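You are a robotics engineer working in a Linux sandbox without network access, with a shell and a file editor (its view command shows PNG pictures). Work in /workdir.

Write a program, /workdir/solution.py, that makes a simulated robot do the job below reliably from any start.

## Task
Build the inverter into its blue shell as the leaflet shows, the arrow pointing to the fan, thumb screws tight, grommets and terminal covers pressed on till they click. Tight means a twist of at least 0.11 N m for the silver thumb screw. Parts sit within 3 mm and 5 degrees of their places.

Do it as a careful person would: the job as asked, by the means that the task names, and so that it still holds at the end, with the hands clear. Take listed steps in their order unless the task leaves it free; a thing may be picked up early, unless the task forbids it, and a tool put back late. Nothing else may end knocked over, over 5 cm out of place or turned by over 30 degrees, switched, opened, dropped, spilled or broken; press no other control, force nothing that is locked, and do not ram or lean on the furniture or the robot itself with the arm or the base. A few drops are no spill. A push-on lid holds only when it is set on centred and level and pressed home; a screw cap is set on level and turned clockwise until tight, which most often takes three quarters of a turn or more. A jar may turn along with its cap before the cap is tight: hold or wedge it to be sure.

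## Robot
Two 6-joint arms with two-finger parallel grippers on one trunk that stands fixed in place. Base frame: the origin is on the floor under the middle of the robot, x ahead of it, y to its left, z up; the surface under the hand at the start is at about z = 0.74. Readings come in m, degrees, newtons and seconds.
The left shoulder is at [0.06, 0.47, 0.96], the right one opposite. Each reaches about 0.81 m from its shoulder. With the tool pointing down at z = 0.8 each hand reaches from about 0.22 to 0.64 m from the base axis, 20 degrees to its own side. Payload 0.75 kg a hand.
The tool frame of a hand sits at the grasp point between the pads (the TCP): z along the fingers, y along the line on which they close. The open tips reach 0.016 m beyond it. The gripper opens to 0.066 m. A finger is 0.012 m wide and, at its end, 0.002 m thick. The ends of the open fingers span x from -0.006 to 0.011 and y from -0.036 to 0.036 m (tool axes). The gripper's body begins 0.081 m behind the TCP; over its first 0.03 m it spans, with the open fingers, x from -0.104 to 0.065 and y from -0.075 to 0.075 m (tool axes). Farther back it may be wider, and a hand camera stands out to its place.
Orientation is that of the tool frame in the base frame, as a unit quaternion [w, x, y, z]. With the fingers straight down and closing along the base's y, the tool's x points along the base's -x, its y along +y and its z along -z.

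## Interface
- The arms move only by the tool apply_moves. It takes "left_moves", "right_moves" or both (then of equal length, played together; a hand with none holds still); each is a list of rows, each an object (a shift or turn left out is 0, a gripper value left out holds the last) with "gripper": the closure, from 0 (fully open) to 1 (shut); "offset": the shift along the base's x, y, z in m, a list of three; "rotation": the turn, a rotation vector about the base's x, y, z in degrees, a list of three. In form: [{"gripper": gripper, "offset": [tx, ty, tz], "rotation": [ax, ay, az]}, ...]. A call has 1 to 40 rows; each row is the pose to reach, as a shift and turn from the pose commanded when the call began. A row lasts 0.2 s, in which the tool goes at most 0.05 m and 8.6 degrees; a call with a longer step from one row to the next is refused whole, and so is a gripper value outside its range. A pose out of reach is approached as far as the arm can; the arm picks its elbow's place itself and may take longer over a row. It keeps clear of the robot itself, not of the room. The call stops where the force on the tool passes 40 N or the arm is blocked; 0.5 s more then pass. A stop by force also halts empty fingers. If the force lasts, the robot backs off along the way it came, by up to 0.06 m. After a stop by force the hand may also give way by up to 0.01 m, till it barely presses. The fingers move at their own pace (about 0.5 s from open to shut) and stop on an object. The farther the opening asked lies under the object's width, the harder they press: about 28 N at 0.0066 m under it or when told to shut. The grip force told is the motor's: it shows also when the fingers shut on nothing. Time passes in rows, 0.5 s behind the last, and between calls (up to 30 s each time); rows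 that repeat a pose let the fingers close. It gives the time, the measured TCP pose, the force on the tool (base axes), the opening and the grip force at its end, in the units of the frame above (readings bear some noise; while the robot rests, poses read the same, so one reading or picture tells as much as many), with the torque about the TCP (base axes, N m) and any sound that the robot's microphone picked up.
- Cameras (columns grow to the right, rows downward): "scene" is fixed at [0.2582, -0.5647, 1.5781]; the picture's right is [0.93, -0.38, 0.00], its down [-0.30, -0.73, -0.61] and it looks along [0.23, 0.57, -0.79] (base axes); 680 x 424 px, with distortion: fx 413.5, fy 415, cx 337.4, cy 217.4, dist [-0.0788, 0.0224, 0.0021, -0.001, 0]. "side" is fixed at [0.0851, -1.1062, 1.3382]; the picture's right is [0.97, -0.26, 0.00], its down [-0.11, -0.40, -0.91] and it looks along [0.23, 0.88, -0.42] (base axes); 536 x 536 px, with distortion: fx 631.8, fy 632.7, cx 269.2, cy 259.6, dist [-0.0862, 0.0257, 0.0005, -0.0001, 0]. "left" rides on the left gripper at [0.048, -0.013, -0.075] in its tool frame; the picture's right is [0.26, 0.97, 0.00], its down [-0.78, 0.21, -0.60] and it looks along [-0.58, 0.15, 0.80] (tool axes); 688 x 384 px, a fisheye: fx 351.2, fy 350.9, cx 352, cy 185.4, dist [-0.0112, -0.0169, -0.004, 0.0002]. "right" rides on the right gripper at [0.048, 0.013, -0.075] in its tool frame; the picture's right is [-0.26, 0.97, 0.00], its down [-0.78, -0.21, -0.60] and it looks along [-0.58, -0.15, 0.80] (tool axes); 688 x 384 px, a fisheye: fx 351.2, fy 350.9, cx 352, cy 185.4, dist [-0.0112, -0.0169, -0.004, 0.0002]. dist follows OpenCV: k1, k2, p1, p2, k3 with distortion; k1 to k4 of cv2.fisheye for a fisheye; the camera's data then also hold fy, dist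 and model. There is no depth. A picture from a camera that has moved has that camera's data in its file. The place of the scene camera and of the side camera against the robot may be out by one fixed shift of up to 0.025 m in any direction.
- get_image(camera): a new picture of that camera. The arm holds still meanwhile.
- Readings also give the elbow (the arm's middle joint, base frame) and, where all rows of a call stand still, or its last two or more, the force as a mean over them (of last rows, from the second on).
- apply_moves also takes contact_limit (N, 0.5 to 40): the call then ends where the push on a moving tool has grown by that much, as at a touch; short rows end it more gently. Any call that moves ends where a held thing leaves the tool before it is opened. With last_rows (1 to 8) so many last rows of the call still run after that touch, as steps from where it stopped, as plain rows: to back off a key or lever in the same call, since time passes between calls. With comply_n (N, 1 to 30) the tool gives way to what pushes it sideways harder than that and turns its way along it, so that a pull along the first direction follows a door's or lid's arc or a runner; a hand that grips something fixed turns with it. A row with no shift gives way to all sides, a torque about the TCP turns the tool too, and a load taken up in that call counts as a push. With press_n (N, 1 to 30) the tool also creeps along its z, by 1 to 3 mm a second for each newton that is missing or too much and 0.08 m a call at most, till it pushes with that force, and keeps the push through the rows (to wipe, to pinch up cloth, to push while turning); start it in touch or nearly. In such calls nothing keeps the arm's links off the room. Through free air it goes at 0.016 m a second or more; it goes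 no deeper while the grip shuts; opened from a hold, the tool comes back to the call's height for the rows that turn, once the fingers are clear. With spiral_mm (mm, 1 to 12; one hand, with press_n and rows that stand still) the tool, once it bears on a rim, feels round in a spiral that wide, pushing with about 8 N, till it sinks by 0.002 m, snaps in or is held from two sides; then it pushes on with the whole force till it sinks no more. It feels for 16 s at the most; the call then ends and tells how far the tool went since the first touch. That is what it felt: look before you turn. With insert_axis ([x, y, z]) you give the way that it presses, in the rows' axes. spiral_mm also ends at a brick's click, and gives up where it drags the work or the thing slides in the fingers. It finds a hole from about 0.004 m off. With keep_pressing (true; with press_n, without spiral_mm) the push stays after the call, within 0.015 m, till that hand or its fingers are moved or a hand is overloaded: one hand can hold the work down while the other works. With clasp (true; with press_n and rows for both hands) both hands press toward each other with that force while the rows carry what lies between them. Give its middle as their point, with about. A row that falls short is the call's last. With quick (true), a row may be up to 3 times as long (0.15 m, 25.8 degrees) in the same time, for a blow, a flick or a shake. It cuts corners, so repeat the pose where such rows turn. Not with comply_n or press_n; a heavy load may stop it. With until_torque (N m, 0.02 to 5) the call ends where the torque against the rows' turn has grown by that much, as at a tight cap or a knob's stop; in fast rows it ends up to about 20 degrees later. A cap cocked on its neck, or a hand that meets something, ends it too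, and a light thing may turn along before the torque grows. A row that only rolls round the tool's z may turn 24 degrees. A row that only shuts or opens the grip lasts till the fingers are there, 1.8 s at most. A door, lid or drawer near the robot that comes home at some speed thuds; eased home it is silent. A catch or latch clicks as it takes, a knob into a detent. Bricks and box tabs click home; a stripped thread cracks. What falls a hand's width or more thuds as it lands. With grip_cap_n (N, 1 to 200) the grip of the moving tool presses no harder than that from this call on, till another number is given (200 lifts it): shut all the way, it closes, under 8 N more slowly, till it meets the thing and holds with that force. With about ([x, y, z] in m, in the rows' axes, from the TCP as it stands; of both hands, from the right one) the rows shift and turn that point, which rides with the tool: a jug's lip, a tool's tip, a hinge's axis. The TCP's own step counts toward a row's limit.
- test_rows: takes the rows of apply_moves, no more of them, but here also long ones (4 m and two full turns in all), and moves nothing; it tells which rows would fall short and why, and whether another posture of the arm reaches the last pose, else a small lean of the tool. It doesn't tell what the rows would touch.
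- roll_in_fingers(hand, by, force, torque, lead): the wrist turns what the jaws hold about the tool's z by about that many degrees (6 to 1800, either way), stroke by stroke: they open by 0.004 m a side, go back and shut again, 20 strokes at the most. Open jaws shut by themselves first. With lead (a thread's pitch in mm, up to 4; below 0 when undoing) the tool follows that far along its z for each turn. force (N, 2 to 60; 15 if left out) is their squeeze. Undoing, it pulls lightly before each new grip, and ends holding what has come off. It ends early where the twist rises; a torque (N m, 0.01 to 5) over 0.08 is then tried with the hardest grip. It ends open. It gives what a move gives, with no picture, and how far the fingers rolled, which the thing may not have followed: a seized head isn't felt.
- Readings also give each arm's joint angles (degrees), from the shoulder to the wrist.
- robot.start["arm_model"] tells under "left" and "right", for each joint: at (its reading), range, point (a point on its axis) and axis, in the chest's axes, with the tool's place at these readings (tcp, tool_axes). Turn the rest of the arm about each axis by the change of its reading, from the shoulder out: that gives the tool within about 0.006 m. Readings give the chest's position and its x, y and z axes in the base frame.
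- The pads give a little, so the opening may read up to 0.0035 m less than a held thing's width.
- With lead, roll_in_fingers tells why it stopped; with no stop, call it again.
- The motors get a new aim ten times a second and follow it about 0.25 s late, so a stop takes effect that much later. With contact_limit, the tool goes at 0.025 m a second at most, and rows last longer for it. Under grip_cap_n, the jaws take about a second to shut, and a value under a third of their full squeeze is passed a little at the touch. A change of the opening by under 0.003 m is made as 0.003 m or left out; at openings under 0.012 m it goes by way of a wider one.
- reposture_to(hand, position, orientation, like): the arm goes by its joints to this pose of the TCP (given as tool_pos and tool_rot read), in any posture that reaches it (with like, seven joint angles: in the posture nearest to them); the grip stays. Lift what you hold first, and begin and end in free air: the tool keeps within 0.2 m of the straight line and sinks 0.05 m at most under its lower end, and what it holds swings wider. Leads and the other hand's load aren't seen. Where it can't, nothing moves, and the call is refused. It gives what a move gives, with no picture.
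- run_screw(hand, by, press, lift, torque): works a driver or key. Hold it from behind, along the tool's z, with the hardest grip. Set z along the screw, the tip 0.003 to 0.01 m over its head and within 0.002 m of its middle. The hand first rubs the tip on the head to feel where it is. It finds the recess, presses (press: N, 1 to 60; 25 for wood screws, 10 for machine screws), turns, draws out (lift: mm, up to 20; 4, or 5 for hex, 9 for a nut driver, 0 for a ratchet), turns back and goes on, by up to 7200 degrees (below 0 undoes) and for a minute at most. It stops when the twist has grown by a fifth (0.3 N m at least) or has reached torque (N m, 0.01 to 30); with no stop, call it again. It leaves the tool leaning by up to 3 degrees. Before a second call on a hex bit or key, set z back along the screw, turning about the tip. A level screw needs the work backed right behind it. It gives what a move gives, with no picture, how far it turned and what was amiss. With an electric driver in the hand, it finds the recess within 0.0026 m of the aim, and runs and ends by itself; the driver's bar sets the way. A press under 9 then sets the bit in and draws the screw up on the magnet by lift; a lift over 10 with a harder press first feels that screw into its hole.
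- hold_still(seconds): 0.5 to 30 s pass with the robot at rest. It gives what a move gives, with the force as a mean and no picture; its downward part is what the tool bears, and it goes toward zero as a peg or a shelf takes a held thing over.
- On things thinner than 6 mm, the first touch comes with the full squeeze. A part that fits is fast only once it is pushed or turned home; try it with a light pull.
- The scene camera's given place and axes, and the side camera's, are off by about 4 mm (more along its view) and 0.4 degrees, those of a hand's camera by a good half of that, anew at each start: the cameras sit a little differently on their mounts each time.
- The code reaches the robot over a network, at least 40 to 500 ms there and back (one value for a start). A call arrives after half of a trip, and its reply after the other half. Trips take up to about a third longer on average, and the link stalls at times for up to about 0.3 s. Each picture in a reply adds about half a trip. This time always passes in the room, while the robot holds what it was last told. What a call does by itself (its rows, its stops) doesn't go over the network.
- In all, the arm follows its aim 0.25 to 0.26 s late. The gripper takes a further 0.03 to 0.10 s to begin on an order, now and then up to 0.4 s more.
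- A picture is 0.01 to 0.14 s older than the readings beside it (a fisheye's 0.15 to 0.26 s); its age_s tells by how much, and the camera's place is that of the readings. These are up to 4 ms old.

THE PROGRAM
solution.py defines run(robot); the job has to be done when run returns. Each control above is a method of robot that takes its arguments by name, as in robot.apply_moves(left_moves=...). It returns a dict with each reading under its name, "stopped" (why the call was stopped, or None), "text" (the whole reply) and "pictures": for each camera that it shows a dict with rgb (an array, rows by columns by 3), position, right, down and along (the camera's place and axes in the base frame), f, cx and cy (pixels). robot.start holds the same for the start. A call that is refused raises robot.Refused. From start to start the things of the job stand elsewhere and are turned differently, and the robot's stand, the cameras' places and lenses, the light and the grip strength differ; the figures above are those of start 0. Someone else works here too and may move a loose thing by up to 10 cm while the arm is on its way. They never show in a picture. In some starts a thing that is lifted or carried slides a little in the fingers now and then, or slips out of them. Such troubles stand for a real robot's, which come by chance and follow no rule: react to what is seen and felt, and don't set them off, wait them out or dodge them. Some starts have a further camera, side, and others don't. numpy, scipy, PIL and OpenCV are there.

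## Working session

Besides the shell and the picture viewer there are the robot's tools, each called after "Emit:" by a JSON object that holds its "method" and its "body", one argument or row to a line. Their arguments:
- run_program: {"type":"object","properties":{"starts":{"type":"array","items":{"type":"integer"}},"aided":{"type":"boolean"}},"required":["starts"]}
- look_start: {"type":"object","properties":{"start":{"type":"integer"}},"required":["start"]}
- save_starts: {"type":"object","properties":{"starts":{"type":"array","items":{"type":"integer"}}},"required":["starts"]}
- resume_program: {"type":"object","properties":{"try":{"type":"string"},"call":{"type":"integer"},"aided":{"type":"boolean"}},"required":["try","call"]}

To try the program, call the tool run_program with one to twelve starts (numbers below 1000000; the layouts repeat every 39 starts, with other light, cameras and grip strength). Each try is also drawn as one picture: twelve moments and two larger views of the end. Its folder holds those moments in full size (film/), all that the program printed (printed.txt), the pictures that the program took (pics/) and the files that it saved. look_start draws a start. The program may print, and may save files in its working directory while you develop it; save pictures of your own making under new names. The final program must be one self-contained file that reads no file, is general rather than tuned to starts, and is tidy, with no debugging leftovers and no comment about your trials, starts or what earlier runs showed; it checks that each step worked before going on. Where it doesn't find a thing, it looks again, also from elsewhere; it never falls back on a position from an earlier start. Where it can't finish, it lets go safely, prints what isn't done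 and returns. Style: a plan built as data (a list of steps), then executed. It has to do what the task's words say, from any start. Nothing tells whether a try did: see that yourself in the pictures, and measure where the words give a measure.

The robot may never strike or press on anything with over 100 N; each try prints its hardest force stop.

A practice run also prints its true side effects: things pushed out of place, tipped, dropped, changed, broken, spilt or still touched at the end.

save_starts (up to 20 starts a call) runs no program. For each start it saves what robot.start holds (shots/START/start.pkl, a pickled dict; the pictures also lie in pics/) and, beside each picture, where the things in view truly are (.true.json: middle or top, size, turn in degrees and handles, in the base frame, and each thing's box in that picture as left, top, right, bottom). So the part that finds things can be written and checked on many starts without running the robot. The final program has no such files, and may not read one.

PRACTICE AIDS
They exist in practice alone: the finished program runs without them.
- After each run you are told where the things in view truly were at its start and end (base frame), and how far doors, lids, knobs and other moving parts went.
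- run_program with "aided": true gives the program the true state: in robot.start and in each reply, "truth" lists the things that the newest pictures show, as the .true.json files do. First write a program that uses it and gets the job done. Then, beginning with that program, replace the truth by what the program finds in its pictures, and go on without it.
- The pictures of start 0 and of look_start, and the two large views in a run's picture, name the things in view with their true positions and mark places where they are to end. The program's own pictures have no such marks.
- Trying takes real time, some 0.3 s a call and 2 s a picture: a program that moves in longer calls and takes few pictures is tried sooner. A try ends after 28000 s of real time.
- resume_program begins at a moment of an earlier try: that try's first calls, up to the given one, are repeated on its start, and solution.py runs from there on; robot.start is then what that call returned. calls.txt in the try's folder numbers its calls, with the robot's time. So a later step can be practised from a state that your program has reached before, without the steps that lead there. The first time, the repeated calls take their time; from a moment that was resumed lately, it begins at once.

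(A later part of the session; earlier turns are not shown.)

```bash
cd /workdir && cat src/e_parts.py src/g_world.py
```

```text
# ---------------------------------------------------------------- the hand (tool frame, mm)

FINGER_TRAVEL = 66.0


def finger(side, gap, drawn=True):
    corners = [(9, 0, 16), (-0.9, 0, 16), (9, 1.8, 16), (-0.9, 1.8, 16),
               (20, 4.9, -40), (-19.7, 4.9, -40), (21.6, 21, -40), (-5, 21, -40)]
    return Solid([(x, side * (gap / 2 + y), z) for x, y, z in corners], "black", crease=179, drawn=drawn)


def knuckle(side, gap):
    y = side * (gap / 2 + np.array([6.0, 25.0]))
    root = [(x, side * (gap / 2 + b), z) for x, b, z in
            [(20, 4.9, -38), (-19.5, 4.7, -38), (21.6, 20.6, -38), (-5, 21, -38),
             (23, 6, -55), (-26, 6, -55), (23, 27, -55), (-8, 27, -55),
             (24, 7, -81), (-26, 8, -81), (24, 33, -81), (-8, 33, -81)]]
    return [Solid(root, "black", drawn=False),
            lathe((23, 0, -54), [(y[0], 8.5), (y[1], 9.8)], "black", axis=1, sides=12, drawn=False)]


@cache
def fingers(gap):
    """The two fingers at an opening in mm."""
    return Shape([finger(1, gap), finger(-1, gap)] + knuckle(1, gap) + knuckle(-1, gap), 1.0)


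HAND_BODY = Shape([box((-35, 35), (-80, 80), (-115, -76), "black"), box((25, 70), (-30, 30), (-105, -65), "black"),
                   box((-110, -30), (-30, 30), (-145, -88), "black"), box((-48, 48), (-45, 45), (-245, -115), "black")], 5.0)
DECK = Shape([box((-100, 189), (-700, 700), (768, 830), "black")]
             + [lathe((60, y, 0), [(830, 110), (905, 110), (1000, 70)], "black", sides=8) for y in (470, -470)], 10.0)


# ---------------------------------------------------------------- the parts (own frames, mm)

CORNERS = list(itertools.product((1, -1), repeat=2))


def lower_shell():
    """Origin under the middle; the arrow lies on the flange at -y and points to -x."""
    solids = [box((-118, 118), (-46, 46), (0, 2), "blue"), box((-48.1, 8.3), (-68.1, -51.8), (8.5, 8.6), "yellow")]
    for a in (1, -1):
        solids += [box((-118, 118), (a * 43, a * 46), (0, 29.6), "blue"), box((-95, 95), (a * 46, a * 72), (0, 8.5), "blue"),
                   box((-85, 85), (a * 36.2, a * 43), (0, 4.9), "blue"), box((a * 85, a * 87.7), (-43, 43), (0, 10.1), "blue")]
    for a, b in CORNERS:
        solids += [lathe((a * 101, b * 37.5, 0), [(2, 4.27), (58.8, 4.27)], "any", sides=12),
                   lathe((a * 101, b * 37.5, 0), [(58.8, 4.27), (59, 4.27)], "brass", sides=12),
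                   lathe((a * 101, b * 37.5, 0), [(59, 2.0), (59.1, 2.0)], "any", sides=12),
                   lathe((a * 70, b * 61, 0), [(8.5, 4.0), (8.6, 4.0)], "any", sides=12),
                   box((a * 115.5, a * 118), (b * 39.9, b * 43), (0, 29.6), "blue"),
                   box((a * 107.7, a * 110.3), (b * 39.9, b * 43), (0, 29.6), "blue")]
    return Shape(solids, 2.0)


def upper_shell():
    solids = [box((-118, 118), (-46, 46), (28.9, 30.9), "blue")]
    solids += [box((-118, 118), (a * 43, a * 46), (0, 28.9), "blue") for a in (1, -1)]
    solids += [box((-73, 73), (y - 0.8, y + 0.8), (30.9, 42), "blue") for y in (-20, -12, -4, 4, 12, 20)]
    solids += [lathe((a * 101, b * 37.5, 0), [(30.9, 2.6), (31, 2.6)], "any", sides=12) for a, b in CORNERS]
    return Shape(solids, 2.0)


def fan_end():
    """Origin in the middle of the plate's lower edge; +y is inward, the red terminal at +x."""
    solids = [box((-42.5, 42.5), (-1, 1), (0, 55), "black"), box((-19.4, 19.4), (1, 14.4), (5, 42.3), "black"),
              lathe((0, 0, 22), [(-2.2, 18), (-1, 18)], "any", axis=1, sides=12, drawn=False)]
    for x, paint in ((27.1, "red"), (-27.1, "black")):
        solids += [lathe((x, 0, 42), [(-1, 7.1), (-22.5, 6.8), (-24, 5.3)], paint, axis=1, sides=16, crease=60),
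                   lathe((x, 0, 42), [(1, 4.3), (8.8, 4.3)], "brass", axis=1, sides=8, crease=60)]
    return Shape(solids, 1.5)


def outlet_end():
    """Origin in the middle of the plate's lower edge; +y is inward."""
    return Shape([box((-42.5, 42.5), (-1, 1), (0, 55), "black"), box((-33.1, 20.1), (-5.5, -1), (2.7, 49.1), "black"),
                  box((-30.8, -9.4), (1, 18.6), (5.3, 45.9), "black"), box((-3.7, 17.6), (1, 18.6), (5.3, 45.9), "black"),
                  box((22.6, 30), (-4.4, -1), (28.5, 45.4), "red"), box((22.1, 30.5), (1, 5.9), (28.5, 45.4), "black")], 1.5)


def circuit_board():
    """Origin on the bench under the middle; the heat sink is at -x, +y."""
    solids = [box((-84, 84), (-41.1, 41.1), (1.5, 3.1), "green"), box((-54.9, 10.9), (18.85, 40.8), (27.3, 47.5), "white"),
              box((-54.9, 10.9), (18.85, 22), (3.1, 27.3), "white", drawn=False),
              box((-44.4, -0.7), (-10.3, 4), (47.1, 47.4), "yellow"), box((-44.1, -1), (-10.3, 4), (3.1, 47.1), "black", drawn=False),
              box((-44.4, -44.1), (-10.3, 4), (7, 47.4), "yellow"), box((-1, -0.7), (-10.3, 4), (7, 47.4), "yellow"),
              box((-35.4, -9.7), (-17.3, 12), (10, 39.4), "any", drawn=False), box((16, 74), (-41, -36), (3.1, 22), "any", drawn=False),
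              lathe((74.5, -15.7, 21.9), [(-7.4, 14.2), (-3.4, 18.2), (3.4, 18.2), (7.4, 14.2)], "copper", axis=0, sides=14, crease=90),
              box((55.7, 78.9), (5, 13.8), (3.1, 23.4), "red")]
    for x, y, radius, top in ((4, -31.1, 7, 38.3), (-66.3, -17.5, 5.7, 29.5), (-66.3, -0.2, 5.7, 29.5)):
        solids += [lathe((x, y, 0), [(3.1, radius + 0.6), (top - 0.1, radius + 0.6)], "black", sides=12, drawn=False),
                   lathe((x, y, 0), [(top - 0.1, radius), (top, radius)], "white", sides=12)]
    return Shape(solids, 2.0)


def liner():
    return Shape([box((-83.5, 83.5), (-34, 34), (0, 1), "pale")]
                 + [box((-83.5, 83.5), (a * 33.2, a * 34), (1, 4), "pale") for a in (1, -1)], 2.0)


def pad():
    return Shape([box((-30, 30), (-10, 10), (-1.5, 1.5), "pink")], 1.5)


def grommet():
    """Origin in the middle of the head, the peg along -z. So it is with the screw and the covers."""
    return Shape([lathe((0, 0, 0), [(-4.3, 7.5), (4.3, 7.5)], "black"), lathe((0, 0, 0), [(-12.7, 3.6), (-4.3, 3.6)], "black", sides=12),
                  lathe((0, 0, 0), [(4.3, 3.05), (4.5, 3.05)], "brass", sides=16)], 1.0)


def screw():
    return Shape([lathe((0, 0, 0), [(-4.5, 7.4), (4.5, 7.4)], "silver"), lathe((0, 0, 0), [(-7.5, 3.5), (-4.5, 3.5)], "silver", sides=12),
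                  lathe((0, 0, 0), [(-17.5, 1.5), (-7.5, 1.5)], "silver", sides=12)], 0.7)


def cover(paint):
    return Shape([lathe((0, 0, 0), [(-9.5, 9.4), (9.5, 9.4)], paint)], 1.0)


# ---------------------------------------------------------------- what else is on the bench

def strip():
    """The wooden strip along x, with four small holes and four large ones."""
    return Shape([box((-136, 136), (-13, 13), (0, 14), "wood")]
                 + [lathe((x, 0, 0), [(14, r), (14.1, r)], "any", sides=12) for x, r in STRIP_HOLES], 3.0)


STRIP_HOLES = [(x, 4.5 if x > 0 else 2.5) for x in range(-119, 120, 34)]


def rack():
    """The rack in which the two ends stand, along x, at y = 37.5 and -37.5."""
    return Shape([box((-48, 48), (-67, 67), (0, 3), "wood")]
                 + [box((a * 40.5, a * 46), (b * 32.5, b * 42.5), (3, 16), "wood") for a, b in CORNERS], 3.0)


def stand():
    """The stand of the liner (at y = -35) and the pad (at y = 50)."""
    return Shape([box((-50, 50), (-70, 70), (0, 3), "wood"), box((-44, 44), (-55, -15), (3, 15), "wood", drawn=False)]
                 + [box((a * 12, a * 20), (44, 56), (3, 16), "wood") for a in (1, -1)], 3.0)


def leaflet():
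    """The room that the leaflet takes up. Origin in the middle of its foot; it leans back towards +x."""
    return Shape([Solid([(x, y, z) for x, z in ((-10, 0), (140, 270), (200, 0)) for y in (-232, 232)], "any")], 8.0)


# ---------------------------------------------------------------- how things may rest and be held

Rest = namedtuple("Rest", "T lying turns rise lean")  # turns: yaws worth trying; rise, lean: doubt in mm, degrees
Grasp = namedtuple("Grasp", "T width opening cost")  # T: the tool's pose on the part; width (0: unknown), opening in mm
PINCH = np.array([4, 0, 16]) * MM  # the middle of the fingertips' ends, in the tool frame
TILTS = (0, 15, -15, 30, -30)


@dataclass(eq=False)
class Kind:
    """A sort of thing. It is put down in its first rest; a match counts from the score `sure`, a fit from the cover `least`.

    It looks the same from `sides` sides about its z, and with `faces` = 2 also upside down.
    `marks` (some places, their half width, their paint) tell one end from the other where the outline does not.
    `face` is all that can be trusted of a shiny thing seen end on, whose sides mirror what is round it.
    """
    name: str
    shape: Shape
    rests: list
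    sure: float
    grasps: list = ()
    count: int = 1
    sides: int = 1
    faces: int = 1
    marks: tuple = None
    pokes: list = ()
    least: float = 0.4
    face: Face = None

    @property
    def small(self):
        return self.shape.radius < 0.02

    @property
    def rise(self):
        """How far it is lifted straight up before it may go another way."""
        return 0.014 if self.small else 0.028

    @cached_property
    def rough_grasps(self):
        """Grasps across a round thing that lies on its side, in any direction. They are only good for putting it elsewhere."""
        grasps = []
        for angle, aside in itertools.product(range(0, 360, 15), (0, 3, -3)):
            closing, across = turn(Z, angle)[:3, :2].T
            centre = 0 if abs(closing[1]) < 0.75 else -self.shape.middle[2] / MM
            grasps += pinches(centre * Y + aside * across, (closing,), 0, 5, (0, 25, -25, 42, -42, 55, -55),
                              self.shape.radius * 1.7 / MM + abs(centre) + 2, abs(aside) / 6, True)
        return [g._replace(T=turn(X, -90) @ g.T) for g in grasps]

    def alike(self, T, lying=False):
        """The poses in which it looks as it does in T. A round thing that lies is held by its level diameter only."""
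        return np.vstack([spins(T @ turn(X, 180 * k), 2 if lying and self.small else self.sides) for k in range(self.faces)])


def resting(tip, height, turns, rise=0.3, lean=0.15):
    return Rest(shift(z=height * MM) @ turn(X, tip), tip > 30, turns, rise, lean)


def pinches(point, closings, width, depth, tilts=TILTS, spare=12, cost=0.0, shallow=False):
    """Grasps of a spot `width` mm across, at tilts about the closing line, the fingertips `depth` mm past the spot.

    With `shallow`, no corner of a tilted fingertip goes deeper than that.
    """
    grasps = []
    for y, tilt in itertools.product(closings, tilts):
        past = (depth - 5 * abs(np.sin(np.radians(tilt)))) / np.cos(np.radians(tilt)) if shallow else depth
        T = pose(np.array(point) * MM, np.c_[np.cross(y, -Z), y, -Z]) @ turn(Y, tilt) @ pose(past * MM * Z - PINCH)
        grasps.append(Grasp(T, width, min(width + spare, FINGER_TRAVEL), cost))
    return grasps


def pokes(top, tilts):
    """Poses in which the shut fingertips bear on the middle of a round part's end, `top` mm up its z."""
    ways = [turn(X, 180) @ turn(axis, tilt) for tilt in tilts for axis in (X, Y) if (axis is Y or 0 < tilt <= 60)]
    return [Grasp(shift(z=top * MM) @ R @ pose(np.sign(R[2, :3].round(3)) * (5, 1.8, 0) * MM - PINCH), 0, 0, 0) for R in ways]


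def plate_pinches(y, width, height):
    return pinches((0, y, height), (Y, -Y), width, 0, (0, 10, -10, 20, -20, 30, -30, 40, -40), 14)


def wall_pinches(x, y, cost):
    return pinches((x, y, 29.6), (Y, -Y), 3, 17, cost=cost)


TWIRL = Grasp(turn(X, 180) @ shift(z=-0.0108), 14.8, 28, 0)  # a thumb screw from above, on the axis of the wrist
LOWER = Kind("lower shell", lower_shell(), [resting(0, 0, 44)], 0.35,
             wall_pinches(0, 44.5, 0) + wall_pinches(0, -44.5, 0) + wall_pinches(-27, -44.5, 0.3) + wall_pinches(36, 44.5, 0.5),
             marks=([(-20, -60, 8.6)], 14, "yellow"))
UPPER = Kind("upper shell", upper_shell(), [resting(0, 0, 44)], 0.35, pinches((0, 0, 42), (Y,), 41.6, 8, spare=14), sides=2)
BOARD = Kind("circuit board", circuit_board(), [resting(0, 0, 36)], 0.1, pinches((-22.5, -3.2, 47.4), (X, -X), 43.7, 17), least=0.25)
LINER = Kind("liner", liner(), [resting(0, 0, 36, 6, 0.5), resting(0, 16, 36, 6, 0.5)], 0.4,
             [g for x in (0, -30, 30) for tilt in (0, 15, -15)
              for g in pinches((x, 33.6, 4), (Y, -Y), 0.8, 3.5, (tilt,), 11, abs(x) / 60 + abs(tilt) / 10, True)], sides=2)
PAD = Kind("thermal pad", pad(),
           [resting(0, 1.5, 24, 3, 6), resting(0, 17.5, 24, 2, 3), resting(45, 11, 24, 3, 12), resting(80, 13, 24, 3, 12)], 0.25,
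           pinches((0, 0, 1.5), (Y,), 20, 3.4, shallow=True)
           + pinches((0, 0, 0), (X,), 60, 1.2, TILTS + (45, -45), cost=1.0, shallow=True), sides=2, faces=2)
FAN = Kind("fan end", fan_end(), [resting(0, 3, 24, 1, 2)], 0.35, plate_pinches(6.1, 16.6, 30), least=0.3)
OUTLET = Kind("outlet end", outlet_end(), [resting(0, 3, 24, 1, 2)], 0.3, plate_pinches(6.55, 24.1, 32), least=0.3)
GROMMET = Kind("grommet", grommet(), [resting(0, 12.7, 1, 2.5, 1), resting(80, 7.5, 16, 1.5, 15)], 0.3,
               pinches((0, 0, 0), (X,), 15, 3, TILTS + (45, -45, 60, -60, 80, -80, 110, -110), 10), count=4, sides=24,
               pokes=pokes(4.3, (0, 20, -20, 35, -35)))
SCREW = Kind("thumb screw", screw(), [resting(90, 7.4, 24, 0.3, 1), resting(0, 21, 1, 0.7, 4), resting(90, 21.4, 24, 0.5, 5)], 0.42,
             pinches((0, 0, 0), (X,), 14.8, 3, (20, 35, -35, 45, -45, 55, -55, 70, -70, 90, -90, 110, -110, 125, -125, 140, -140), 10)
             + pinches((0, 0, 0), (X,), 14.8, 3, (0,), 10, cost=0.8),
             count=4, sides=24, least=0.3, face=Face(7.15, 4.5))
RED_COVER, BLACK_COVER = (Kind(paint + " cover", cover(paint), [resting(0, 9.5, 1), resting(90, 9.4, 12)], 0.4,
                               pinches((0, 0, 1), (X,), 18.8, 3, (0, 20, -20, 35, -35, 45, -45, 50, -50, 55, -55, 80, -80)), sides=24,
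                               pokes=pokes(9.5, (20, -20, 40, -40, 60, -60)), face=Face(9.3, 9.5))
                          for paint in ("red", "black"))
STRIP = Kind("strip", strip(), [resting(0, 0, 72)], 0.3, marks=([(x, 0, 14) for x, _ in STRIP_HOLES[:4]], 5, "wood"))
RACK = Kind("rack", rack(), [resting(0, 0, 36)], 0.1)
STAND = Kind("stand", stand(), [resting(0, 0, 36)], 0.1)


# ---------------------------------------------------------------- what is known of where things are

class Belief:
    """The joint covariance of the errors of all frames (an extended Kalman filter)."""

    def __init__(self):
        self.frames, self.P = [], np.zeros((0, 0))

    def learn(self, slope, before, change, after):
        """Take in that a twist with this slope and the covariance `before` was found to be `change`, within `after`."""
        gain = self.P @ slope.T @ np.linalg.inv(before)
        self.P = self.P - gain @ (before - after) @ gain.T
        self.P = (self.P + self.P.T) / 2
        for frame, step in zip(self.frames, (gain @ change).reshape(-1, 6)):
            frame.correct(step)


class Frame:
    """An uncertain pose `T` in a parent frame, or in the base frame. Its error is a twist in its own axes."""

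    def __init__(self, belief, parent, T, spread):
        self.belief, self.parent, self.T = belief, parent, T
        self.slot = slice(len(belief.P), len(belief.P) + 6)
        belief.frames.append(self)
        belief.P = block_diag(belief.P, spread)

    @property
    def pose(self):
        return self.parent.pose @ self.T if self.parent else self.T

    def slope(self, against=None):
        """How the errors of all frames show in this one's pose, or in its pose against another frame."""
        H = adjoint(inv(self.T)) @ self.parent.slope() if self.parent else np.zeros((6, len(self.belief.P)))
        H[:, self.slot] += np.eye(6)
        return H - adjoint(inv(self.pose) @ against.pose) @ against.slope() if against else H

    def spread(self, against=None):
        H = self.slope(against)
        return H @ self.belief.P @ H.T

    def correct(self, step):
        self.T = self.T @ untwist(step)

    def loosen(self, spread, kept=1.0):
        """Let the frame have moved by `spread`, keeping only a share of its earlier error."""
        P = self.belief.P
        P[self.slot] *= kept
        P[:, self.slot] *= kept
        P[self.slot, self.slot] += spread

    def put(self, parent, T, spread):
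        self.parent, self.T = parent, T
        self.loosen(spread, 0.0)

    def attach(self, parent):
        """From now on ride with another frame."""
        A = np.eye(len(self.belief.P))
        A[self.slot] = self.slope(parent)
        self.belief.P = A @ self.belief.P @ A.T
        self.T = inv(parent.pose) @ self.pose if parent else self.pose
        self.parent = parent


class Joints(Frame):
    """The tool's pose by the joints' readings `q`, each of which is off by an unknown `offset`."""

    def __init__(self, belief, chain, q):
        super().__init__(belief, None, None, np.diag(np.array([1.0, 0.5, 0.7, 2.5, 1.2, 2.5]) ** 2))
        self.chain, self.q, self.offset = chain, q, np.zeros(6)

    @property
    def pose(self):
        return self.chain.forward(self.q + self.offset)

    def slope(self, against=None):
        H = np.zeros((6, len(self.belief.P)))
        H[:, self.slot] = adjoint(pose(R=self.pose[:3, :3].T)) @ self.chain.jacobian(self.q + self.offset)
        return H

    def correct(self, step):
        self.offset = self.offset + step


class Thing(Frame):
    """`rest` tells how a thing lies while it is loose, `seat` where in the case it has been built in; `haunts` are places where it was."""

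    def __init__(self, belief, kind):
        super().__init__(belief, None, shift(z=-1), doubt(0, 0))
        self.kind, self.shape, self.name = kind, kind.shape, kind.name
        self.rest = self.seat = None
        self.haunts = []
        self.watched = True

    @property
    def lost(self):
        return self.rest is None and self.parent is None

    @property
    def middle(self):
        return apply(self.pose, self.shape.middle)

    def leeway(self, mm, degrees):
        """A covariance in the thing's own axes from spreads along and about the base's axes."""
        spread = carried(pose(R=self.pose[:3, :3].T), doubt(mm, degrees))
        if self.kind.small:
            spread[5], spread[:, 5] = 0, 0
        return spread

    def play(self):
        """How far a touch may have shifted the thing."""
        if self.parent:
            return doubt([0.5, 0.5, 1.5], [2, 2, 0]) if self.kind.small else doubt([1.5, 1.5, 0.7], [1.2, 0.7, 1])
        return self.leeway([6, 6, self.rest.rise / 2], [self.rest.lean / 2, self.rest.lean / 2, 10 if self.kind.small else 3])

    def lie(self, T, rest, mm, degrees):
        """Take the thing to rest about here, give or take a shift on the bench and a turn about the vertical."""
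        self.parent, self.T, self.rest = None, T, rest
        self.loosen(self.leeway([mm, mm, rest.rise], [rest.lean, rest.lean, degrees]), 0.0)

    def lose(self):
        self.haunts, self.rest, self.seat = self.haunts + [self.middle], None, None
        self.put(None, shift(z=-1), doubt(0, 0))

    def respin(self, S):
        """Turn the thing's frame by a turn under which it looks the same."""
        P, A = self.belief.P, adjoint(inv(S))
        P[self.slot] = A @ P[self.slot]
        P[:, self.slot] = P[:, self.slot] @ A.T
        self.T = self.T @ S


def measure(view, frame, shape, hidden_by=(), least=0.4, floor=doubt(0.15, 0.12), jolt=None):
    """Fit a shape where its frame is believed to be, and learn from the fit if that is a good one.

    `jolt` is a covariance by which the frame may have moved unnoticed. Returns the fit, and whether it was believed.
    """
    view.T = view.frame.pose
    guess, slope = frame.pose, frame.slope(view.frame)
    spread = slope @ frame.belief.P @ slope.T + floor
    points, depth = shape.corners[::max(1, len(shape.corners) // 24)], 0
    if isinstance(shape, Face):  # a rim's size is not seen well enough to tell how far away it is
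        ray = np.r_[unit(apply(inv(guess), view.T[:3, 3]) - shape.middle), 0, 0, 0]
        depth = np.outer(ray, ray) * 0.005 ** 2
        spread = spread + depth

    def fit_within(spread):
        sway = np.sqrt([np.trace(carried(shift(*-p), spread - depth)[:3, :3]) for p in points])
        pixels = np.median(sway * view.f[0] / np.linalg.norm(apply(guess, points) - view.T[:3, 3], axis=1))
        return fit_shape(view, shape, guess, spread, [r for r in (40, 28, 20, 14, 10) if r < 2.5 * pixels] + [6, 4, 2, 2], hidden_by)

    def surprise(fit):
        change = twist(inv(guess) @ fit.T)
        return change @ np.linalg.solve(spread, change)

    fit = fit_within(spread)
    if jolt is not None and (fit.cover < 0.85 or surprise(fit) > 14):
        other = fit_within(spread + jolt)
        if other.cover > max(least, fit.cover + (-0.03 if surprise(fit) > 14 else 0.08)) and other.seen > 0.7 * fit.seen:
            frame.loosen(jolt)
            fit, spread = other, spread + jolt
    believed = fit.cover >= least and fit.seen >= 12 and surprise(fit) < 30
    if believed:
        frame.belief.learn(slope, spread, twist(inv(guess) @ fit.T), fit.spread)
        view.T = view.frame.pose
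    return fit, believed
```

```bash
cd /workdir && cat exp/hook.py && cat src/j_find.py && cat ck.py ed.py ln.sh
```

```text
import pickle,time as _time,traceback,glob,sys
np.set_printoptions(linewidth=200,precision=1,suppress=True)
SIX=np.array([1e3,1e3,1e3,57.3,57.3,57.3])
NOTE=['']; COUNT=[0]; LOG=open('log.txt','w'); CALLS={'n':0,'t':0,'truth':[]}; KEEP=True; CELL=[None]
def say(*a): print(*a,file=LOG); LOG.flush()
def note(*a): NOTE[0]=' '.join(str(x) for x in a); say(f'== t={CALLS["t"]:.0f} c={CALLS["n"]} cpu={_time.process_time():.0f}',NOTE[0])
def short(t): return {'lower shell':'low','upper shell':'up','circuit board':'board','thermal pad':'pad','fan end':'fan','outlet end':'out','grommet':'gro','thumb screw':'scr','red cover':'red','black cover':'blk'}.get(t.name,t.name)+(str(CELL[0].all(t.kind).index(t)) if t.kind.count>1 else '')
def true_near(t):
    key=t.name.split()[-1] if t.kind in(BOARD,PAD,SCREW,RED_COVER,BLACK_COVER) else t.name.split()[0]
    c=[x for x in CALLS['truth'] if key in x['name']]
    if not c: return ''
    x=min(c,key=lambda x:norm(np.array(x['centre'])-t.middle)); return f"true{(np.array(x['centre'])*1e3).round()} y{x['yaw']} t{x['tilt']}"
def true_off(t):
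    key=t.name.split()[-1] if t.kind in(BOARD,PAD,SCREW,RED_COVER,BLACK_COVER) else t.name.split()[0]
    c=[x for x in CALLS['truth'] if key in x['name']]; L=[x for x in CALLS['truth'] if 'lower' in x['name']]
    if not c or not L or t.seat is None: return true_near(t)
    x=min(c,key=lambda x:norm(np.array(x['centre'])-t.middle)); L=L[0]
    d=apply(turn(Z,-L['yaw']),np.subtract(x['centre'],L['centre']))+LOWER.shape.middle-apply(t.seat,t.shape.middle)
    return f"TRUEOFF{d*1e3} y{(x['yaw']-L['yaw']+45)%90-45:.0f} t{x['tilt']}"
def where(t): return f'{short(t)}{(t.middle*1e3).round()} y{heading(t.pose[:3,0]):.0f} t{angle_between(t.pose[:3,2],Z):.0f}' if not t.lost else short(t)+' lost'
class Spy:
    def __init__(s,robot): s.r=robot; s.start=robot.start; s.Refused=robot.Refused
    def __getattr__(s,name):
        def call(**k):
            try: r=getattr(s.r,name)(**k)
            except s.Refused as e: say('   !! REFUSED',name,e); CALLS['n']+=1; raise
            CALLS['n']+=1; CALLS['t']=r.get('time',CALLS['t'])
            if CALLS['t']>LIMIT: raise SystemError('time limit')
            if name=='get_image': CALLS['truth']=r.get('truth',[])
            extra=[l for l in r['text'].split('\n') if l and not l.startswith(('time','left_','right_','left joints','right joints','chest','stops so far','truth'))]
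            if extra and name!='get_image': say('   !!',r.get('time'),' | '.join(extra)[:300])
            return r
        return call
def _overlay(view,items,scale=1.5):
    im=cv2.resize((255*(view.rgb[:,:,::-1]/255.)**.75).astype(np.uint8),None,fx=scale,fy=scale,interpolation=cv2.INTER_CUBIC)
    for shape,T,col in items:
        Tc=inv(view.T)@T; P=apply(Tc,shape.samples[shape.outline(inv(Tc)[:3,3]),:3]); uv=((view.pixels(P[P[:,2]>.01])+.5)*scale).astype(int)
        uv=uv[(uv>=0).all(1)&(uv<im.shape[1::-1]).all(1)]; im[uv[:,1],uv[:,0]]=col
    return im
def around(owner,name):
    def deco(f):
        old=getattr(owner,name) if owner else globals()[name]
        new=lambda *a,**k: f(old,*a,**k)
        setattr(owner,name,new) if owner else globals().__setitem__(name,new)
    return deco
@around(Cell,'observe')
def _(old,self,arm,*a,**k):
    before={t:t.pose for t in self.things}; tool=arm.tool.pose
    v=old(self,arm,*a,**k); COUNT[0]+=1; v.n=COUNT[0]
    def mv(t): return norm((apply(inv(arm.tool.pose)@t.pose,t.shape.middle)-apply(inv(tool)@before[t],t.shape.middle)))*1e3
    say(f' o{COUNT[0]} {arm.side[0]} '+' '.join(f'{short(t)}:{f.cover:.2f}/{mv(t):.1f}' for t,f in v.fits.items())+' | '+' '.join(f'{short(t)}:{f.cover:.2f}({f.seen})' for t,f in v.missed.items() if f.seen>12))
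    pickle.dump(dict(T=v.T,M=arm.camera.T,gap=arm.gap,side=arm.side,things=[(t.name,t.pose) for t in self.things],fits=[self.things.index(t) for t in v.fits],missed=[self.things.index(t) for t in v.missed],note=NOTE[0],time=CALLS['t'],tool=arm.tool.pose,load=arm.load and self.things.index(arm.load),pic=CALLS['pic'],greys=arm.greys,truth=CALLS['truth'],bounds=[([o.corners*1e3 for o in sh.solids],T) for sh,T in self.bounds]),open(f'o{COUNT[0]:03d}.pkl','wb'))
    return v
@around(Arm,'take')
def _(old,self,picture): CALLS['pic']=dict(picture,rgb=cv2.imencode('.png',picture['rgb'],[16,1])[1]); return old(self,picture)
N=[0]; NUD=open('nudges.txt','w'); STE=open('steers.txt','w')
@around(Arm,'settle')
def _(old,self,goal,spot,*a,**k):
    N[0]=0; r=old(self,goal,spot,*a,**k); say(f' s n={N[0]} left={r:.2f}',-twist(inv(self.tool.pose@spot)@goal)*SIX); return r
@around(Arm,'nudge')
def _(old,self,step):
    q=self.q; old(self,step); N[0]+=1; NUD.write(' '.join(f'{x:.3f}' for x in np.r_[N[0],step,self.q-q,self.bias,self.drag])+'\n'); NUD.flush()
@around(Arm,'steer')
def _(old,self,path,gap=None,free=True):
    q=self.q; b=self.bias.copy(); d=self.drag.copy(); old(self,path,gap,free); late=path[-1]-([q]+list(path))[len(path)//2]
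    if free: STE.write(self.side+' '+(short(self.load) if self.load else '-')+' '+' '.join(f'{x:.3f}' for x in np.r_[path[-1],late,self.q-path[-1],b,d])+'\n'); STE.flush()
def _trouble(self,*a):
    Exception.__init__(self,*a); say('   TROUBLE',a,'@',' < '.join(f.name for f in traceback.extract_stack()[-2:-14:-1] if f.name not in('_','<lambda>')))
Trouble.__init__=_trouble
@around(None,'search')
def _(old,views,kind,*a):
    r=old(views,kind,*a); say('  search',kind.name,' '.join(f'{m.score:.2f}/{m.gain*1e6:.0f}@{m.T[0,3]:.3f},{m.T[1,3]:.3f}' for m in r)); return r
@around(None,'inspect')
def _(old,cell,thing,kind,spot,level):
    note('inspect',thing.name,spot*1e3,level); old(cell,thing,kind,spot,level); say('  ->',where(thing),true_near(thing))
@around(None,'oriented')
def _(old,views,kind,T):
    say('  match',kind.name,round(sys._getframe(2).f_locals['found'].score,2)); return old(views,kind,T)
@around(Cell,'measure_in')
def _(old,self,view,things,*a):
    old(self,view,things,*a)
    if sys._getframe(2).f_code.co_name=='inspect': say('  fit',[round(f.cover,2) for f in view.fits.values()],[round(f.cover,2) for f in view.missed.values()])
@around(None,'close_in')
def _(old,cell,leg):
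    a=leg.arm; note('take',where(leg.thing),a.side,'tilt',slant(leg.grasp),'w',leg.grasp.width,'q',a.joints_for(leg.pick@leg.grasp.T)); old(cell,leg)
    say('  shut',f'{a.gap:.1f}',twist(inv(leg.thing.pose@leg.grasp.T@TIPS)@a.tool.pose@TIPS)*SIX,where(leg.thing),true_near(leg.thing))
@around(None,'pick')
def _(old,cell,leg):
    old(cell,leg); say('  inhand',f'{leg.arm.gap:.1f}',twist(leg.grasp.T@leg.thing.T)*SIX)
@around(Berth,'approach')
def _(old,self):
    note('bring',short(self.thing),'to','seat' if self.site.seat is not None else 'bench' if self.host is self.cell.bench else 'strip',(self.host.pose@self.place)[:3,3]*1e3,'q',self.arm.joints_for(self.goal(0))); old(self)
def _state(b,tag): say(f'  {tag}',b.off*SIX,'F',b.arm.force,f'gap {b.arm.gap:.1f}')
@around(Berth,'aim')
def _(old,self):
    p=self.place; old(self); t=self.thing
    say('  aim',twist(inv(p)@self.place)[:2]*1e3,'inhand',twist(self.arm.leg.grasp.T@t.T)*SIX,where(t),true_near(t))
@around(Berth,'enter')
def _(old,self,h): old(self,h); _state(self,f'entered {h}')
@around(Berth,'sink')
def _(old,self,h): r=old(self,h); _state(self,f'sunk {r}'); return r
@around(None,'press')
def _(old,b,home,point,most,*a):
    arm=b.arm; play=arm.play; row=[]
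    def spy(*a,**k):
        try: play(*a,**k)
        finally: row.append(f'{arm.force@b.axis:.0f}/{norm(arm.force):.0f}:{1e3*b.axis@(apply(arm.tool.pose,point)-apply(home,point)):.1f}')
    arm.play=spy
    try: return old(b,home,point,most,*a)
    finally: del arm.play; say('  press',most,' '.join(row),b.clicked)
@around(None,'poke')
def _(old,b): note('poke',short(b.thing)); old(b)
@around(Berth,'seen')
def _(old,self):
    r=old(self); say('  result',short(self.thing),r,self.off*SIX,true_off(self.thing)); return r
@around(None,'wind')
def _(old,arm,angle,*a):
    r=old(arm,angle,*a); say(f'  wind {angle:.0f}',' '.join(f'{x:.3f}' for x in r),f'gap {arm.gap:.1f} F',arm.force); return r
@around(None,'bears_twist')
def _(old,arm): r=old(arm); say('  bears',r); return r
@around(None,'put_back')
def _(old,cell,arm): note('put back',short(arm.load),twist(arm.leg.grasp.T@arm.load.T)*SIX); old(cell,arm)
@around(None,'take_head')
def _(old,b,angle): r=old(b,angle); say('  head',b.off[:3]*1e3,true_off(b.thing)); return r
@around(Berth,'rub')
def _(old,self,*a): h=self.off[2]*1e3; old(self,*a); _state(self,f'rub {a[0]} from {h:.1f}')
@around(None,'slide')
def _(old,cell,move):
    note('slide to',move.leg.place[:2,3],round(heading(move.leg.place[:3,0])),len(move.sweep)); old(cell,move); say('  slid',where(move.leg.thing),true_near(move.leg.thing))
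@around(None,'seek')
def _(old,cell,thing): note('seek',short(thing)); r=old(cell,thing); say('  sought',where(thing),true_near(thing)); return r
# ---- checkpoints
def _names():
    K=[k for k in globals().values() if isinstance(k,Kind)]; return {k.name:k for k in K},[s for st in PLAN for s in st.seats]
def checkpoint(cell):
    K,seats=_names(); F=cell.belief.frames
    if any(a.load for a in cell.arms): return
    d=dict(P=cell.belief.P,bounds=[([o.corners*1e3 for o in sh.solids],T,sh.spacing*1e3) for sh,T in cell.bounds],count=COUNT[0],skip=MINE,n=CALLS['n'],time=CALLS['t'],
      frames=[(f.T,F.index(f.parent) if f.parent else None) for f in F],
      things=[(t.name,next((i for i,r in enumerate(t.kind.rests) if r is t.rest),None),next((i for i,s in enumerate(seats) if s is t.seat),None),t.watched,t.haunts) for t in cell.things],
      arms=[(a.joints.offset,a.q,a.aim,a.aim_known,a.bias,a.drag,a.greys) for a in cell.arms])
    pickle.dump(d,open(f'ck{CALLS["n"]:04d}.pkl','wb')); say('CHECKPOINT',CALLS['n'],CALLS['t'])
def restore(cell,d):
    K,seats=_names()
    for name,r,s,w,ls in d['things']:
        t=cell.add(K[name]); t.rest=None if r is None else t.kind.rests[r]; t.seat=None if s is None else seats[s]; t.watched=w; t.haunts=ls
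    F=cell.belief.frames
    for f,(T,p) in zip(F,d['frames']): f.T=T; f.parent=None if p is None else F[p]
    for a,x in zip(cell.arms,d['arms']): a.joints.offset,a.joints.q,a.aim,a.aim_known,a.bias,a.drag,a.greys=x
    up=cell.one(UPPER)
    if up.seat is not None: up.T=up.seat@shift(x=twist(inv(up.seat)@up.T)[0]); up.watched=False; cell.one(LOWER).shape=joined([cell.one(LOWER),up])
    cell.belief.P=d['P']; cell.bounds=[(Shape([Solid(o,'any') for o in sh],sp),T) for sh,T,sp in d['bounds']]; COUNT[0]=d['count']; CALLS['n']=d['n']
@around(None,'stand_case')
def _(old,cell,*a): checkpoint(cell); note('plan'); old(cell,*a)
@around(None,'fetch')
def _(old,cell,step): checkpoint(cell); return old(cell,step)
RESUME=[None]
@around(None,'calibrate')
def _(old,cell):
    CELL[0]=cell
    if not RESUME[0]: old(cell)
@around(None,'survey')
def _(old,cell):
    if RESUME[0]: return restore(cell,RESUME[0])
    old(cell); note('surveyed',' '.join(where(t) for t in cell.things))
SKIP=eval(open('/workdir/exp/skip.txt').read())
@around(None,'carry_out')
def _(old,cell,stances,steps):
    name=steps[0].kind.name
    if name in MINE: return
    if name+'/2' in MINE: steps[0].seats=steps[0].seats[1:3]; steps[0].__dict__.pop('fitting',None)
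    TROUBLES[0]=0
    try: old(cell,stances,steps)
    except (Trouble,Enough,cell.robot.Refused) as e: print('FAILED',name,e); say('FAILED',name,e); TROUBLES[0]=-9; clear_away(cell)
    say('STEP',name,f'{CALLS["t"]:.0f}')
class Enough(Exception): pass
TROUBLES=[0]
@around(None,'clear_away')
def _(old,cell):
    TROUBLES[0]+=1
    if TROUBLES[0]>5 and sys._getframe(2).f_code.co_name=='carry_out': raise Enough('enough')
    old(cell)
_print=print
def print(*a,**k):
    if k or not str(a[0]).startswith(('Done','Trying')): _print(*a,**k)
MINE=[]; LIMIT=4600
@around(None,'run')
def _(old,robot):
    if robot.start['time']>0:
        for f in sorted(glob.glob('/workdir/runs/*/ck*.pkl'))[::-1]:
            d=pickle.load(open(f,'rb'))
            if all(np.abs(np.delete(robot.start[s+'_joint angles'],2)-x[1]).max()<.6 for s,x in zip(('left','right'),d['arms'])) and abs(d['time']-robot.start['time'])<3: RESUME[0]=d; say('resumed',f); break
        else: print('no checkpoint',robot.start['time']); return
        robot.start['pictures']=pickle.load(open('/workdir/shots/0/start.pkl','rb'))['pictures']
    else:
        for s,names in SKIP.items():
            if norm(np.subtract(pickle.load(open(f'/workdir/shots/{s}/start.pkl','rb'))['left_tool_pos'],robot.start['left_tool_pos']))<1e-3: MINE.extend(names)
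    if RESUME[0]: MINE.extend(RESUME[0].get('skip',[]))
    try:
        old(Spy(robot)); CALLS['truth']=robot.get_image(camera='scene').get('truth',[])
        for t in CELL[0].things:
            if t.seat is not None: say('FINAL',short(t),true_off(t))
    except Exception: say(traceback.format_exc()); print(traceback.format_exc()[-300:])
    import resource; note('end rss',resource.getrusage(0).ru_maxrss//1024)
@around(None,'find_bore')
def _(old,view,hole,expected):
    r=old(view,hole,expected); e=apply(inv(hole),view.T[:3,3]); say('  bore',r[:2]*1e3,'expected',apply(inv(hole),expected)[:2]*1e3,f'a{angle_between(e,Z):.0f} d{norm(e)*1e3:.0f}'); return r
@around(Berth,'touch_down')
def _(old,self):
    T=self.thing.T; old(self); say('  touch',twist(inv(T)@self.thing.T)[:3]*1e3,where(self.thing),true_near(self.thing))


# ---------------------------------------------------------------- finding things in pictures

Match = namedtuple("Match", "score gain T rest level")  # level: how high over the bench the thing's support is
TELLING = ("yellow", "red", "copper", "brass")


def by_height(scenery):
    """The corners of each solid of some scenery, the lowest first."""
    return sorted((apply(T, solid.corners) for shape, T in scenery for solid in shape.solids), key=lambda corners: corners[:, 2].max())


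class Chart:
    """A grid on a level of the base frame, onto which pictures are laid as if seen from above.

    `ground` is how high over the bench the support of what is looked for lies.
    """

    def __init__(self, centre, half, step, ground=0.0):
        self.step, self.level, self.ground = step, centre[2], ground
        x, y = (c + step * np.arange(-round(h / step), round(h / step) + 1) for c, h in zip(centre, np.ones(2) * half))
        self.points = np.stack([*np.meshgrid(x, y, indexing="ij"), np.full((len(x), len(y)), centre[2])], -1).astype(np.float32)

    def cells(self, points):
        return (points[..., :2] - self.points[0, 0, :2]) / self.step

    def lay(self, view, hidden=(), rim=3 * MM):
        """Where the grid falls in a picture, and what each cell is worth: less from afar, nothing where a `hidden` shape covers or shades it."""
        eye, uv, tops = view.T[:3, 3], view.project(self.points), np.full(self.points.shape[:2], -1, np.float32)
        height = eye[2] - self.level
        for corners in by_height(hidden):
            rays = np.vstack([corners, corners * (1, 1, 0) + TABLE * Z]) - eye
            self.fill(tops, eye - rays * height / np.minimum(rays[:, 2:], -0.03), corners[:, 2].max() - TABLE)
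        free = cv2.dilate(tops, np.ones((2 * round(rim / self.step) + 1,) * 2)) < self.ground - MM
        return uv, np.float32(view.sample(view.clear, uv) * free * (height ** 2 / ((self.points - eye) ** 2).sum(axis=-1)) ** 2)

    def fill(self, image, points, value):
        cv2.fillConvexPoly(image, cv2.convexHull(self.cells(points)[:, ::-1].round().astype(np.int32)), value)

    def drape(self, scenery):
        """Raise the grid by the height of the scenery, where that is broad enough to bear a part."""
        heights, broad = np.zeros(self.points.shape[:2], np.float32), np.ones((1 + 2 * round(4 * MM / self.step),) * 2)
        for corners in by_height(scenery):
            self.fill(heights, corners, corners[:, 2].max() - TABLE)
        self.ground = cv2.morphologyEx(cv2.morphologyEx(heights, cv2.MORPH_CLOSE, broad), cv2.MORPH_OPEN, broad)
        self.points[..., 2] += self.ground

    def blur(self, image, width):
        return cv2.GaussianBlur(image, (0, 0), width / self.step)

    def share(self, views, paint, hidden=()):
        """How much of each cell has a paint, over all pictures."""
        total = weight = np.float32(0)
        for view in views:
            uv, worth = self.lay(view, hidden)
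            if worth.max() > 0.05:
                total, weight = total + worth * view.sample(view.shows(paint), uv) / 255, weight + worth
        return total / (weight + 0.05) + np.zeros(self.points.shape[:2], np.float32)

    def peaks(self, image, apart, count):
        """The places of the highest values."""
        image, found = image.copy(), []
        for _ in range(count):
            i, j = np.unravel_index(image.argmax(), image.shape)
            if image[i, j] > 0.05:
                found.append(self.points[i, j].astype(float))
                cv2.circle(image, (int(j), int(i)), round(apart / self.step), 0, -1)
        return found


def evidence(view, paint, uv):
    """For (1) or against (-1) a paint at some pixels. Bare bench speaks against it most."""
    like, bench = (view.sample(view.shows(p), uv) / np.float32(255) for p in (paint, "bench"))
    return like - (1 - like) * (0.25 + 0.75 * bench)


def match(views, shape, rests, at, hidden=(), level=0.0):
    """The resting pose near a point in which a shape best explains the best few pictures, or None."""
    step = float(np.clip(shape.radius / 18, 0.8 * MM, 5 * MM))
    margin = round((0.45 * shape.radius + 4 * MM) / step)
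    chart = Chart(at, 1.25 * shape.radius + margin * step, step, level)
    inner = (slice(margin, -margin),) * 2
    laid = [(view, *chart.lay(view, hidden, 0)) for view in views if norm(view.T[:3, 3] - at) < 0.45]
    laid = [(view.T[:3, 3], worth, {p: worth * evidence(view, p, uv) for p in set(shape.paints) - {"", "any"}})
            for view, uv, worth in sorted(laid, key=lambda one: -one[2][inner].sum())[:3]]
    points, best = chart.points[inner], None
    for rest in rests if laid else ():
        for T in spins(np.eye(4), rest.turns):
            T = shift(at[0], at[1], TABLE + level) @ T @ rest.T
            T[:2, 3] += at[:2] - apply(T, shape.middle)[:2]
            gain, most = 0, 0
            for eye, worth, votes in laid:
                solid = shape.cast(apply(inv(T), eye), unit(points.reshape(-1, 3) - eye) @ T[:3, :3])[1]
                paints = shape.paints[solid].reshape(points.shape[:2])
                stencils = {p: np.float32(paints == p) * (3 if p in TELLING and p != shape.paints[0] else 1) for p in votes}
                own = sum(cv2.matchTemplate(votes[p], stencils[p], cv2.TM_CCORR) for p in votes)
                gain = gain + (own + 3 * cv2.dilate(own, np.ones((2 * round(1.6 * MM / step) + 1,) * 2))) / 4
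                most = most + cv2.matchTemplate(worth + np.float32(0.05), sum(stencils.values()), cv2.TM_CCORR)
            i, j = np.unravel_index(gain.argmax(), gain.shape)
            if best is None or gain[i, j] * step ** 2 > best.gain:
                best = Match(gain[i, j] / most[i, j], gain[i, j] * step ** 2, shift((i - margin) * step, (j - margin) * step) @ T, rest, level)
    return best


def without_lines(image, length):
    """An image less the straight streaks in it that are at least so many cells long."""
    streaks, half = 0, length // 2
    for angle in np.radians(np.arange(0, 180, 12)):
        end = np.round(half * np.array([np.cos(angle), np.sin(angle)])).astype(int)
        line = cv2.line(np.zeros((2 * half + 1,) * 2, np.uint8), (half - end).tolist(), (half + end).tolist(), 1)
        streaks = np.maximum(streaks, cv2.morphologyEx(image, cv2.MORPH_OPEN, line))
    return image - streaks


def search(views, kind, centre, half, hidden=(), count=1, supports=()):
    """The best matches for a kind of thing within an area, on the bench or else on top of `supports`; the best first."""
    size, height, found = kind.shape.radius, TABLE + apply(kind.rests[0].T, kind.shape.middle)[2], []
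    chart = Chart(np.r_[centre[:2], height], half, np.clip(size / 8, 1.5 * MM, 6 * MM))
    chart.drape(supports)
    share = chart.blur(chart.share(views, kind.shape.paints[0], hidden) * (chart.ground > 0 if supports else 1), size / 8)
    if kind.small:
        share = without_lines(share, round(3.5 * size / chart.step))
    share = chart.blur(cv2.morphologyEx(share, cv2.MORPH_OPEN, np.ones((1 + round(7 * MM / chart.step),) * 2)), size / 3)
    spots = chart.peaks(share, 1.2 * size, count + 1 + 3 * (size < 0.04))
    matches = [match(views, kind.shape, kind.rests, spot, hidden, round(spot[2] - height, 4)) for spot in spots]
    for one in sorted(filter(None, matches), key=lambda m: -m.gain * max(m.score, 0)):
        if all(norm((one.T - other.T)[:2, 3]) > 0.9 * size for other in found):
            found.append(one)
    return found


def largest_patch(mask):
    count, labels, stats, _ = cv2.connectedComponentsWithStats(np.uint8(mask))
    return labels == 1 + stats[1:, cv2.CC_STAT_AREA].argmax() if count > 1 else None


def find_bounds(views):
    """Where the bench ends, as a flat shape of what lies round it, and where the leaflet stands; each with its pose."""
    chart = Chart((0.52, 0, TABLE), (0.38, 0.75), 4 * MM)
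    top = largest_patch(cv2.morphologyEx(np.uint8(chart.share(views, "bench") > 0.5), cv2.MORPH_OPEN, np.ones((4, 4))))
    if top is None:
        raise Trouble("the bench is not to be seen")
    x, y = (np.where(top, chart.points[..., k], np.nan) / MM for k in (0, 1))
    near = np.percentile(np.nanmin(x[:, top.any(axis=0)], axis=0), 25)
    rows = y[top.any(axis=1)][3:90]
    right, left = np.percentile(np.nanmin(rows, axis=1), 8), np.percentile(np.nanmax(rows, axis=1), 85)
    bounds = [(Shape([box(*sides, (-1, 0), "any") for sides in (
        ((0, near), (-900, 900)), ((0, 1000), (-900, right)), ((0, 1000), (left, 900)))], 20.0), shift(z=TABLE))]
    paper = (chart.share(views, "paper", bounds) > 0.4) & (chart.points[..., 0] > near * MM + 0.3)
    paper = largest_patch(cv2.morphologyEx(np.uint8(paper), cv2.MORPH_CLOSE, np.ones((5, 5))))
    if paper is not None and paper.sum() > 100:
        corners = cv2.approxPolyDP(cv2.convexHull(chart.points[paper][:, :2].copy()), 0.012, True)[:, 0]
        sides = [(a, b) for a, b in zip(corners, np.roll(corners, -1, axis=0)) if abs(wrap(heading(b - a) + 90)) < 30]
        for a, b in sorted(sides, key=lambda side: -norm(side[1] - side[0]))[:1]:
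            bounds.append((leaflet(), flat(*(a + b) / 2, heading(b - a) + 90)))
    return bounds
"""offline restore of a run's checkpoint: cell=load_ck('040_start21',1624)"""
from dry import *
import dev,dry
_src=open('/workdir/exp/hook.py').read(); _a=_src.index('def _names'); _b=_src.index('def checkpoint'); _c=_src.index('def restore'); _d=_src.index("@around(None,'stand_case')")
COUNT=[0]; CALLS={}
exec(_src[_a:_b]+_src[_c:_d])
def load_ck(run,n):
    s=int(run.split('start')[1])%39
    class R: start=start_of(s)
    cell=Cell(R); d=pickle.load(open(f'/workdir/runs/{run}/ck{n:04d}.pkl','rb')); restore(cell,d); dry.CELL=cell
    return cell
def remaining(cell): return [st for st in PLAN if free_seats(cell,st)]
def go(cell,steps=None):
    LOG.clear(); PICS.clear(); snap(cell,'start'); st=Stances(cell); steps=steps or remaining(cell); t0=time.time()
    try:
        while steps:
            step=steps[0]; stand_case(cell,st,steps)
            try: leg=fetch(cell,step)
            except NoWay:
                LOG.append('NOWAY'); st.barred.append((step,cell.one(LOWER).pose))
                if len(st.barred)>4: raise
                continue
            T=leg.site.host.pose@leg.place; q=leg.arm.joints_for(T@leg.grasp.T)
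            LOG.append(f"{step.kind.name[:3] if not step.kind is SCREW else 'scr'}{leg.arm.side[0].upper()}{slant(leg.grasp) or ''}:{eff(leg,leg.pick):.1f},{eff(leg,T):.1f}(sh{q[1]:.0f} el{q[2]:.0f})")
            th=leg.thing; th.put(leg.site.host,leg.place,doubt(1,1)); th.rest=None; th.seat=leg.site.seat
            if not free_seats(cell,step): steps.pop(0)
    except Trouble as e: LOG.append('TROUBLE '+str(e))
    print(f'{time.time()-t0:.0f}s',' '.join(LOG),flush=True)
    snap(cell,'end'); P=PICS[:11]+PICS[11:][-1:]; P+=[P[0]*0]*(-len(P)%4); cv2.imwrite('v/ck.png',np.vstack([np.hstack(P[i:i+4]) for i in range(0,len(P),4)]))
if __name__=='__main__':
    for a in sys.argv[1:]:
        r,n=a.split(':'); print(a,end=' '); go(load_ck(r if '_' in r else '040_start'+r,int(n)))
def sub(f,a,b,n=1):
    f='/workdir/src/'+f+'.py' if '/' not in f and '.' not in f else f
    s=open(f).read(); assert a in s,(f,a); assert n!=1 or s.count(a)==1,(f,a,s.count(a)); open(f,'w').write(s.replace(a,b))
def cut(f,a,b,new):
    f='/workdir/src/'+f+'.py' if '/' not in f and '.' not in f else f
    s=open(f).read(); i=s.index(a); j=s.index(b,i+1) if b else len(s); open(f,'w').write(s[:i]+new+s[j:])
#!/bin/bash
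# ln.sh RUN_startS from to : terse log by line numbers
sed -n "$2,$3p" runs/$1/log.txt | grep -v "${V:-^ o\|^ s \|CHECKP\|plan$\|  match\|  fit\|  search}" | sed -E 's/ +/ /g; s/\[ /[/g; s/\. / /g; s/\.\]/]/g; s/ c=[0-9]+ cpu=[0-9]+//; s/== t=/@/; s/ < (carry_out|run|<module>).*//; s/: the force on the tool.*one//; s/; the commanded pose is now the measured one//; s/\.0 t/ t/g; s/the thumb screw//; s/-0 /0 /g; s/TRUEOFF/TO/' | cut -c1-${W:-170} | grep -v "${X:-^$}"
```

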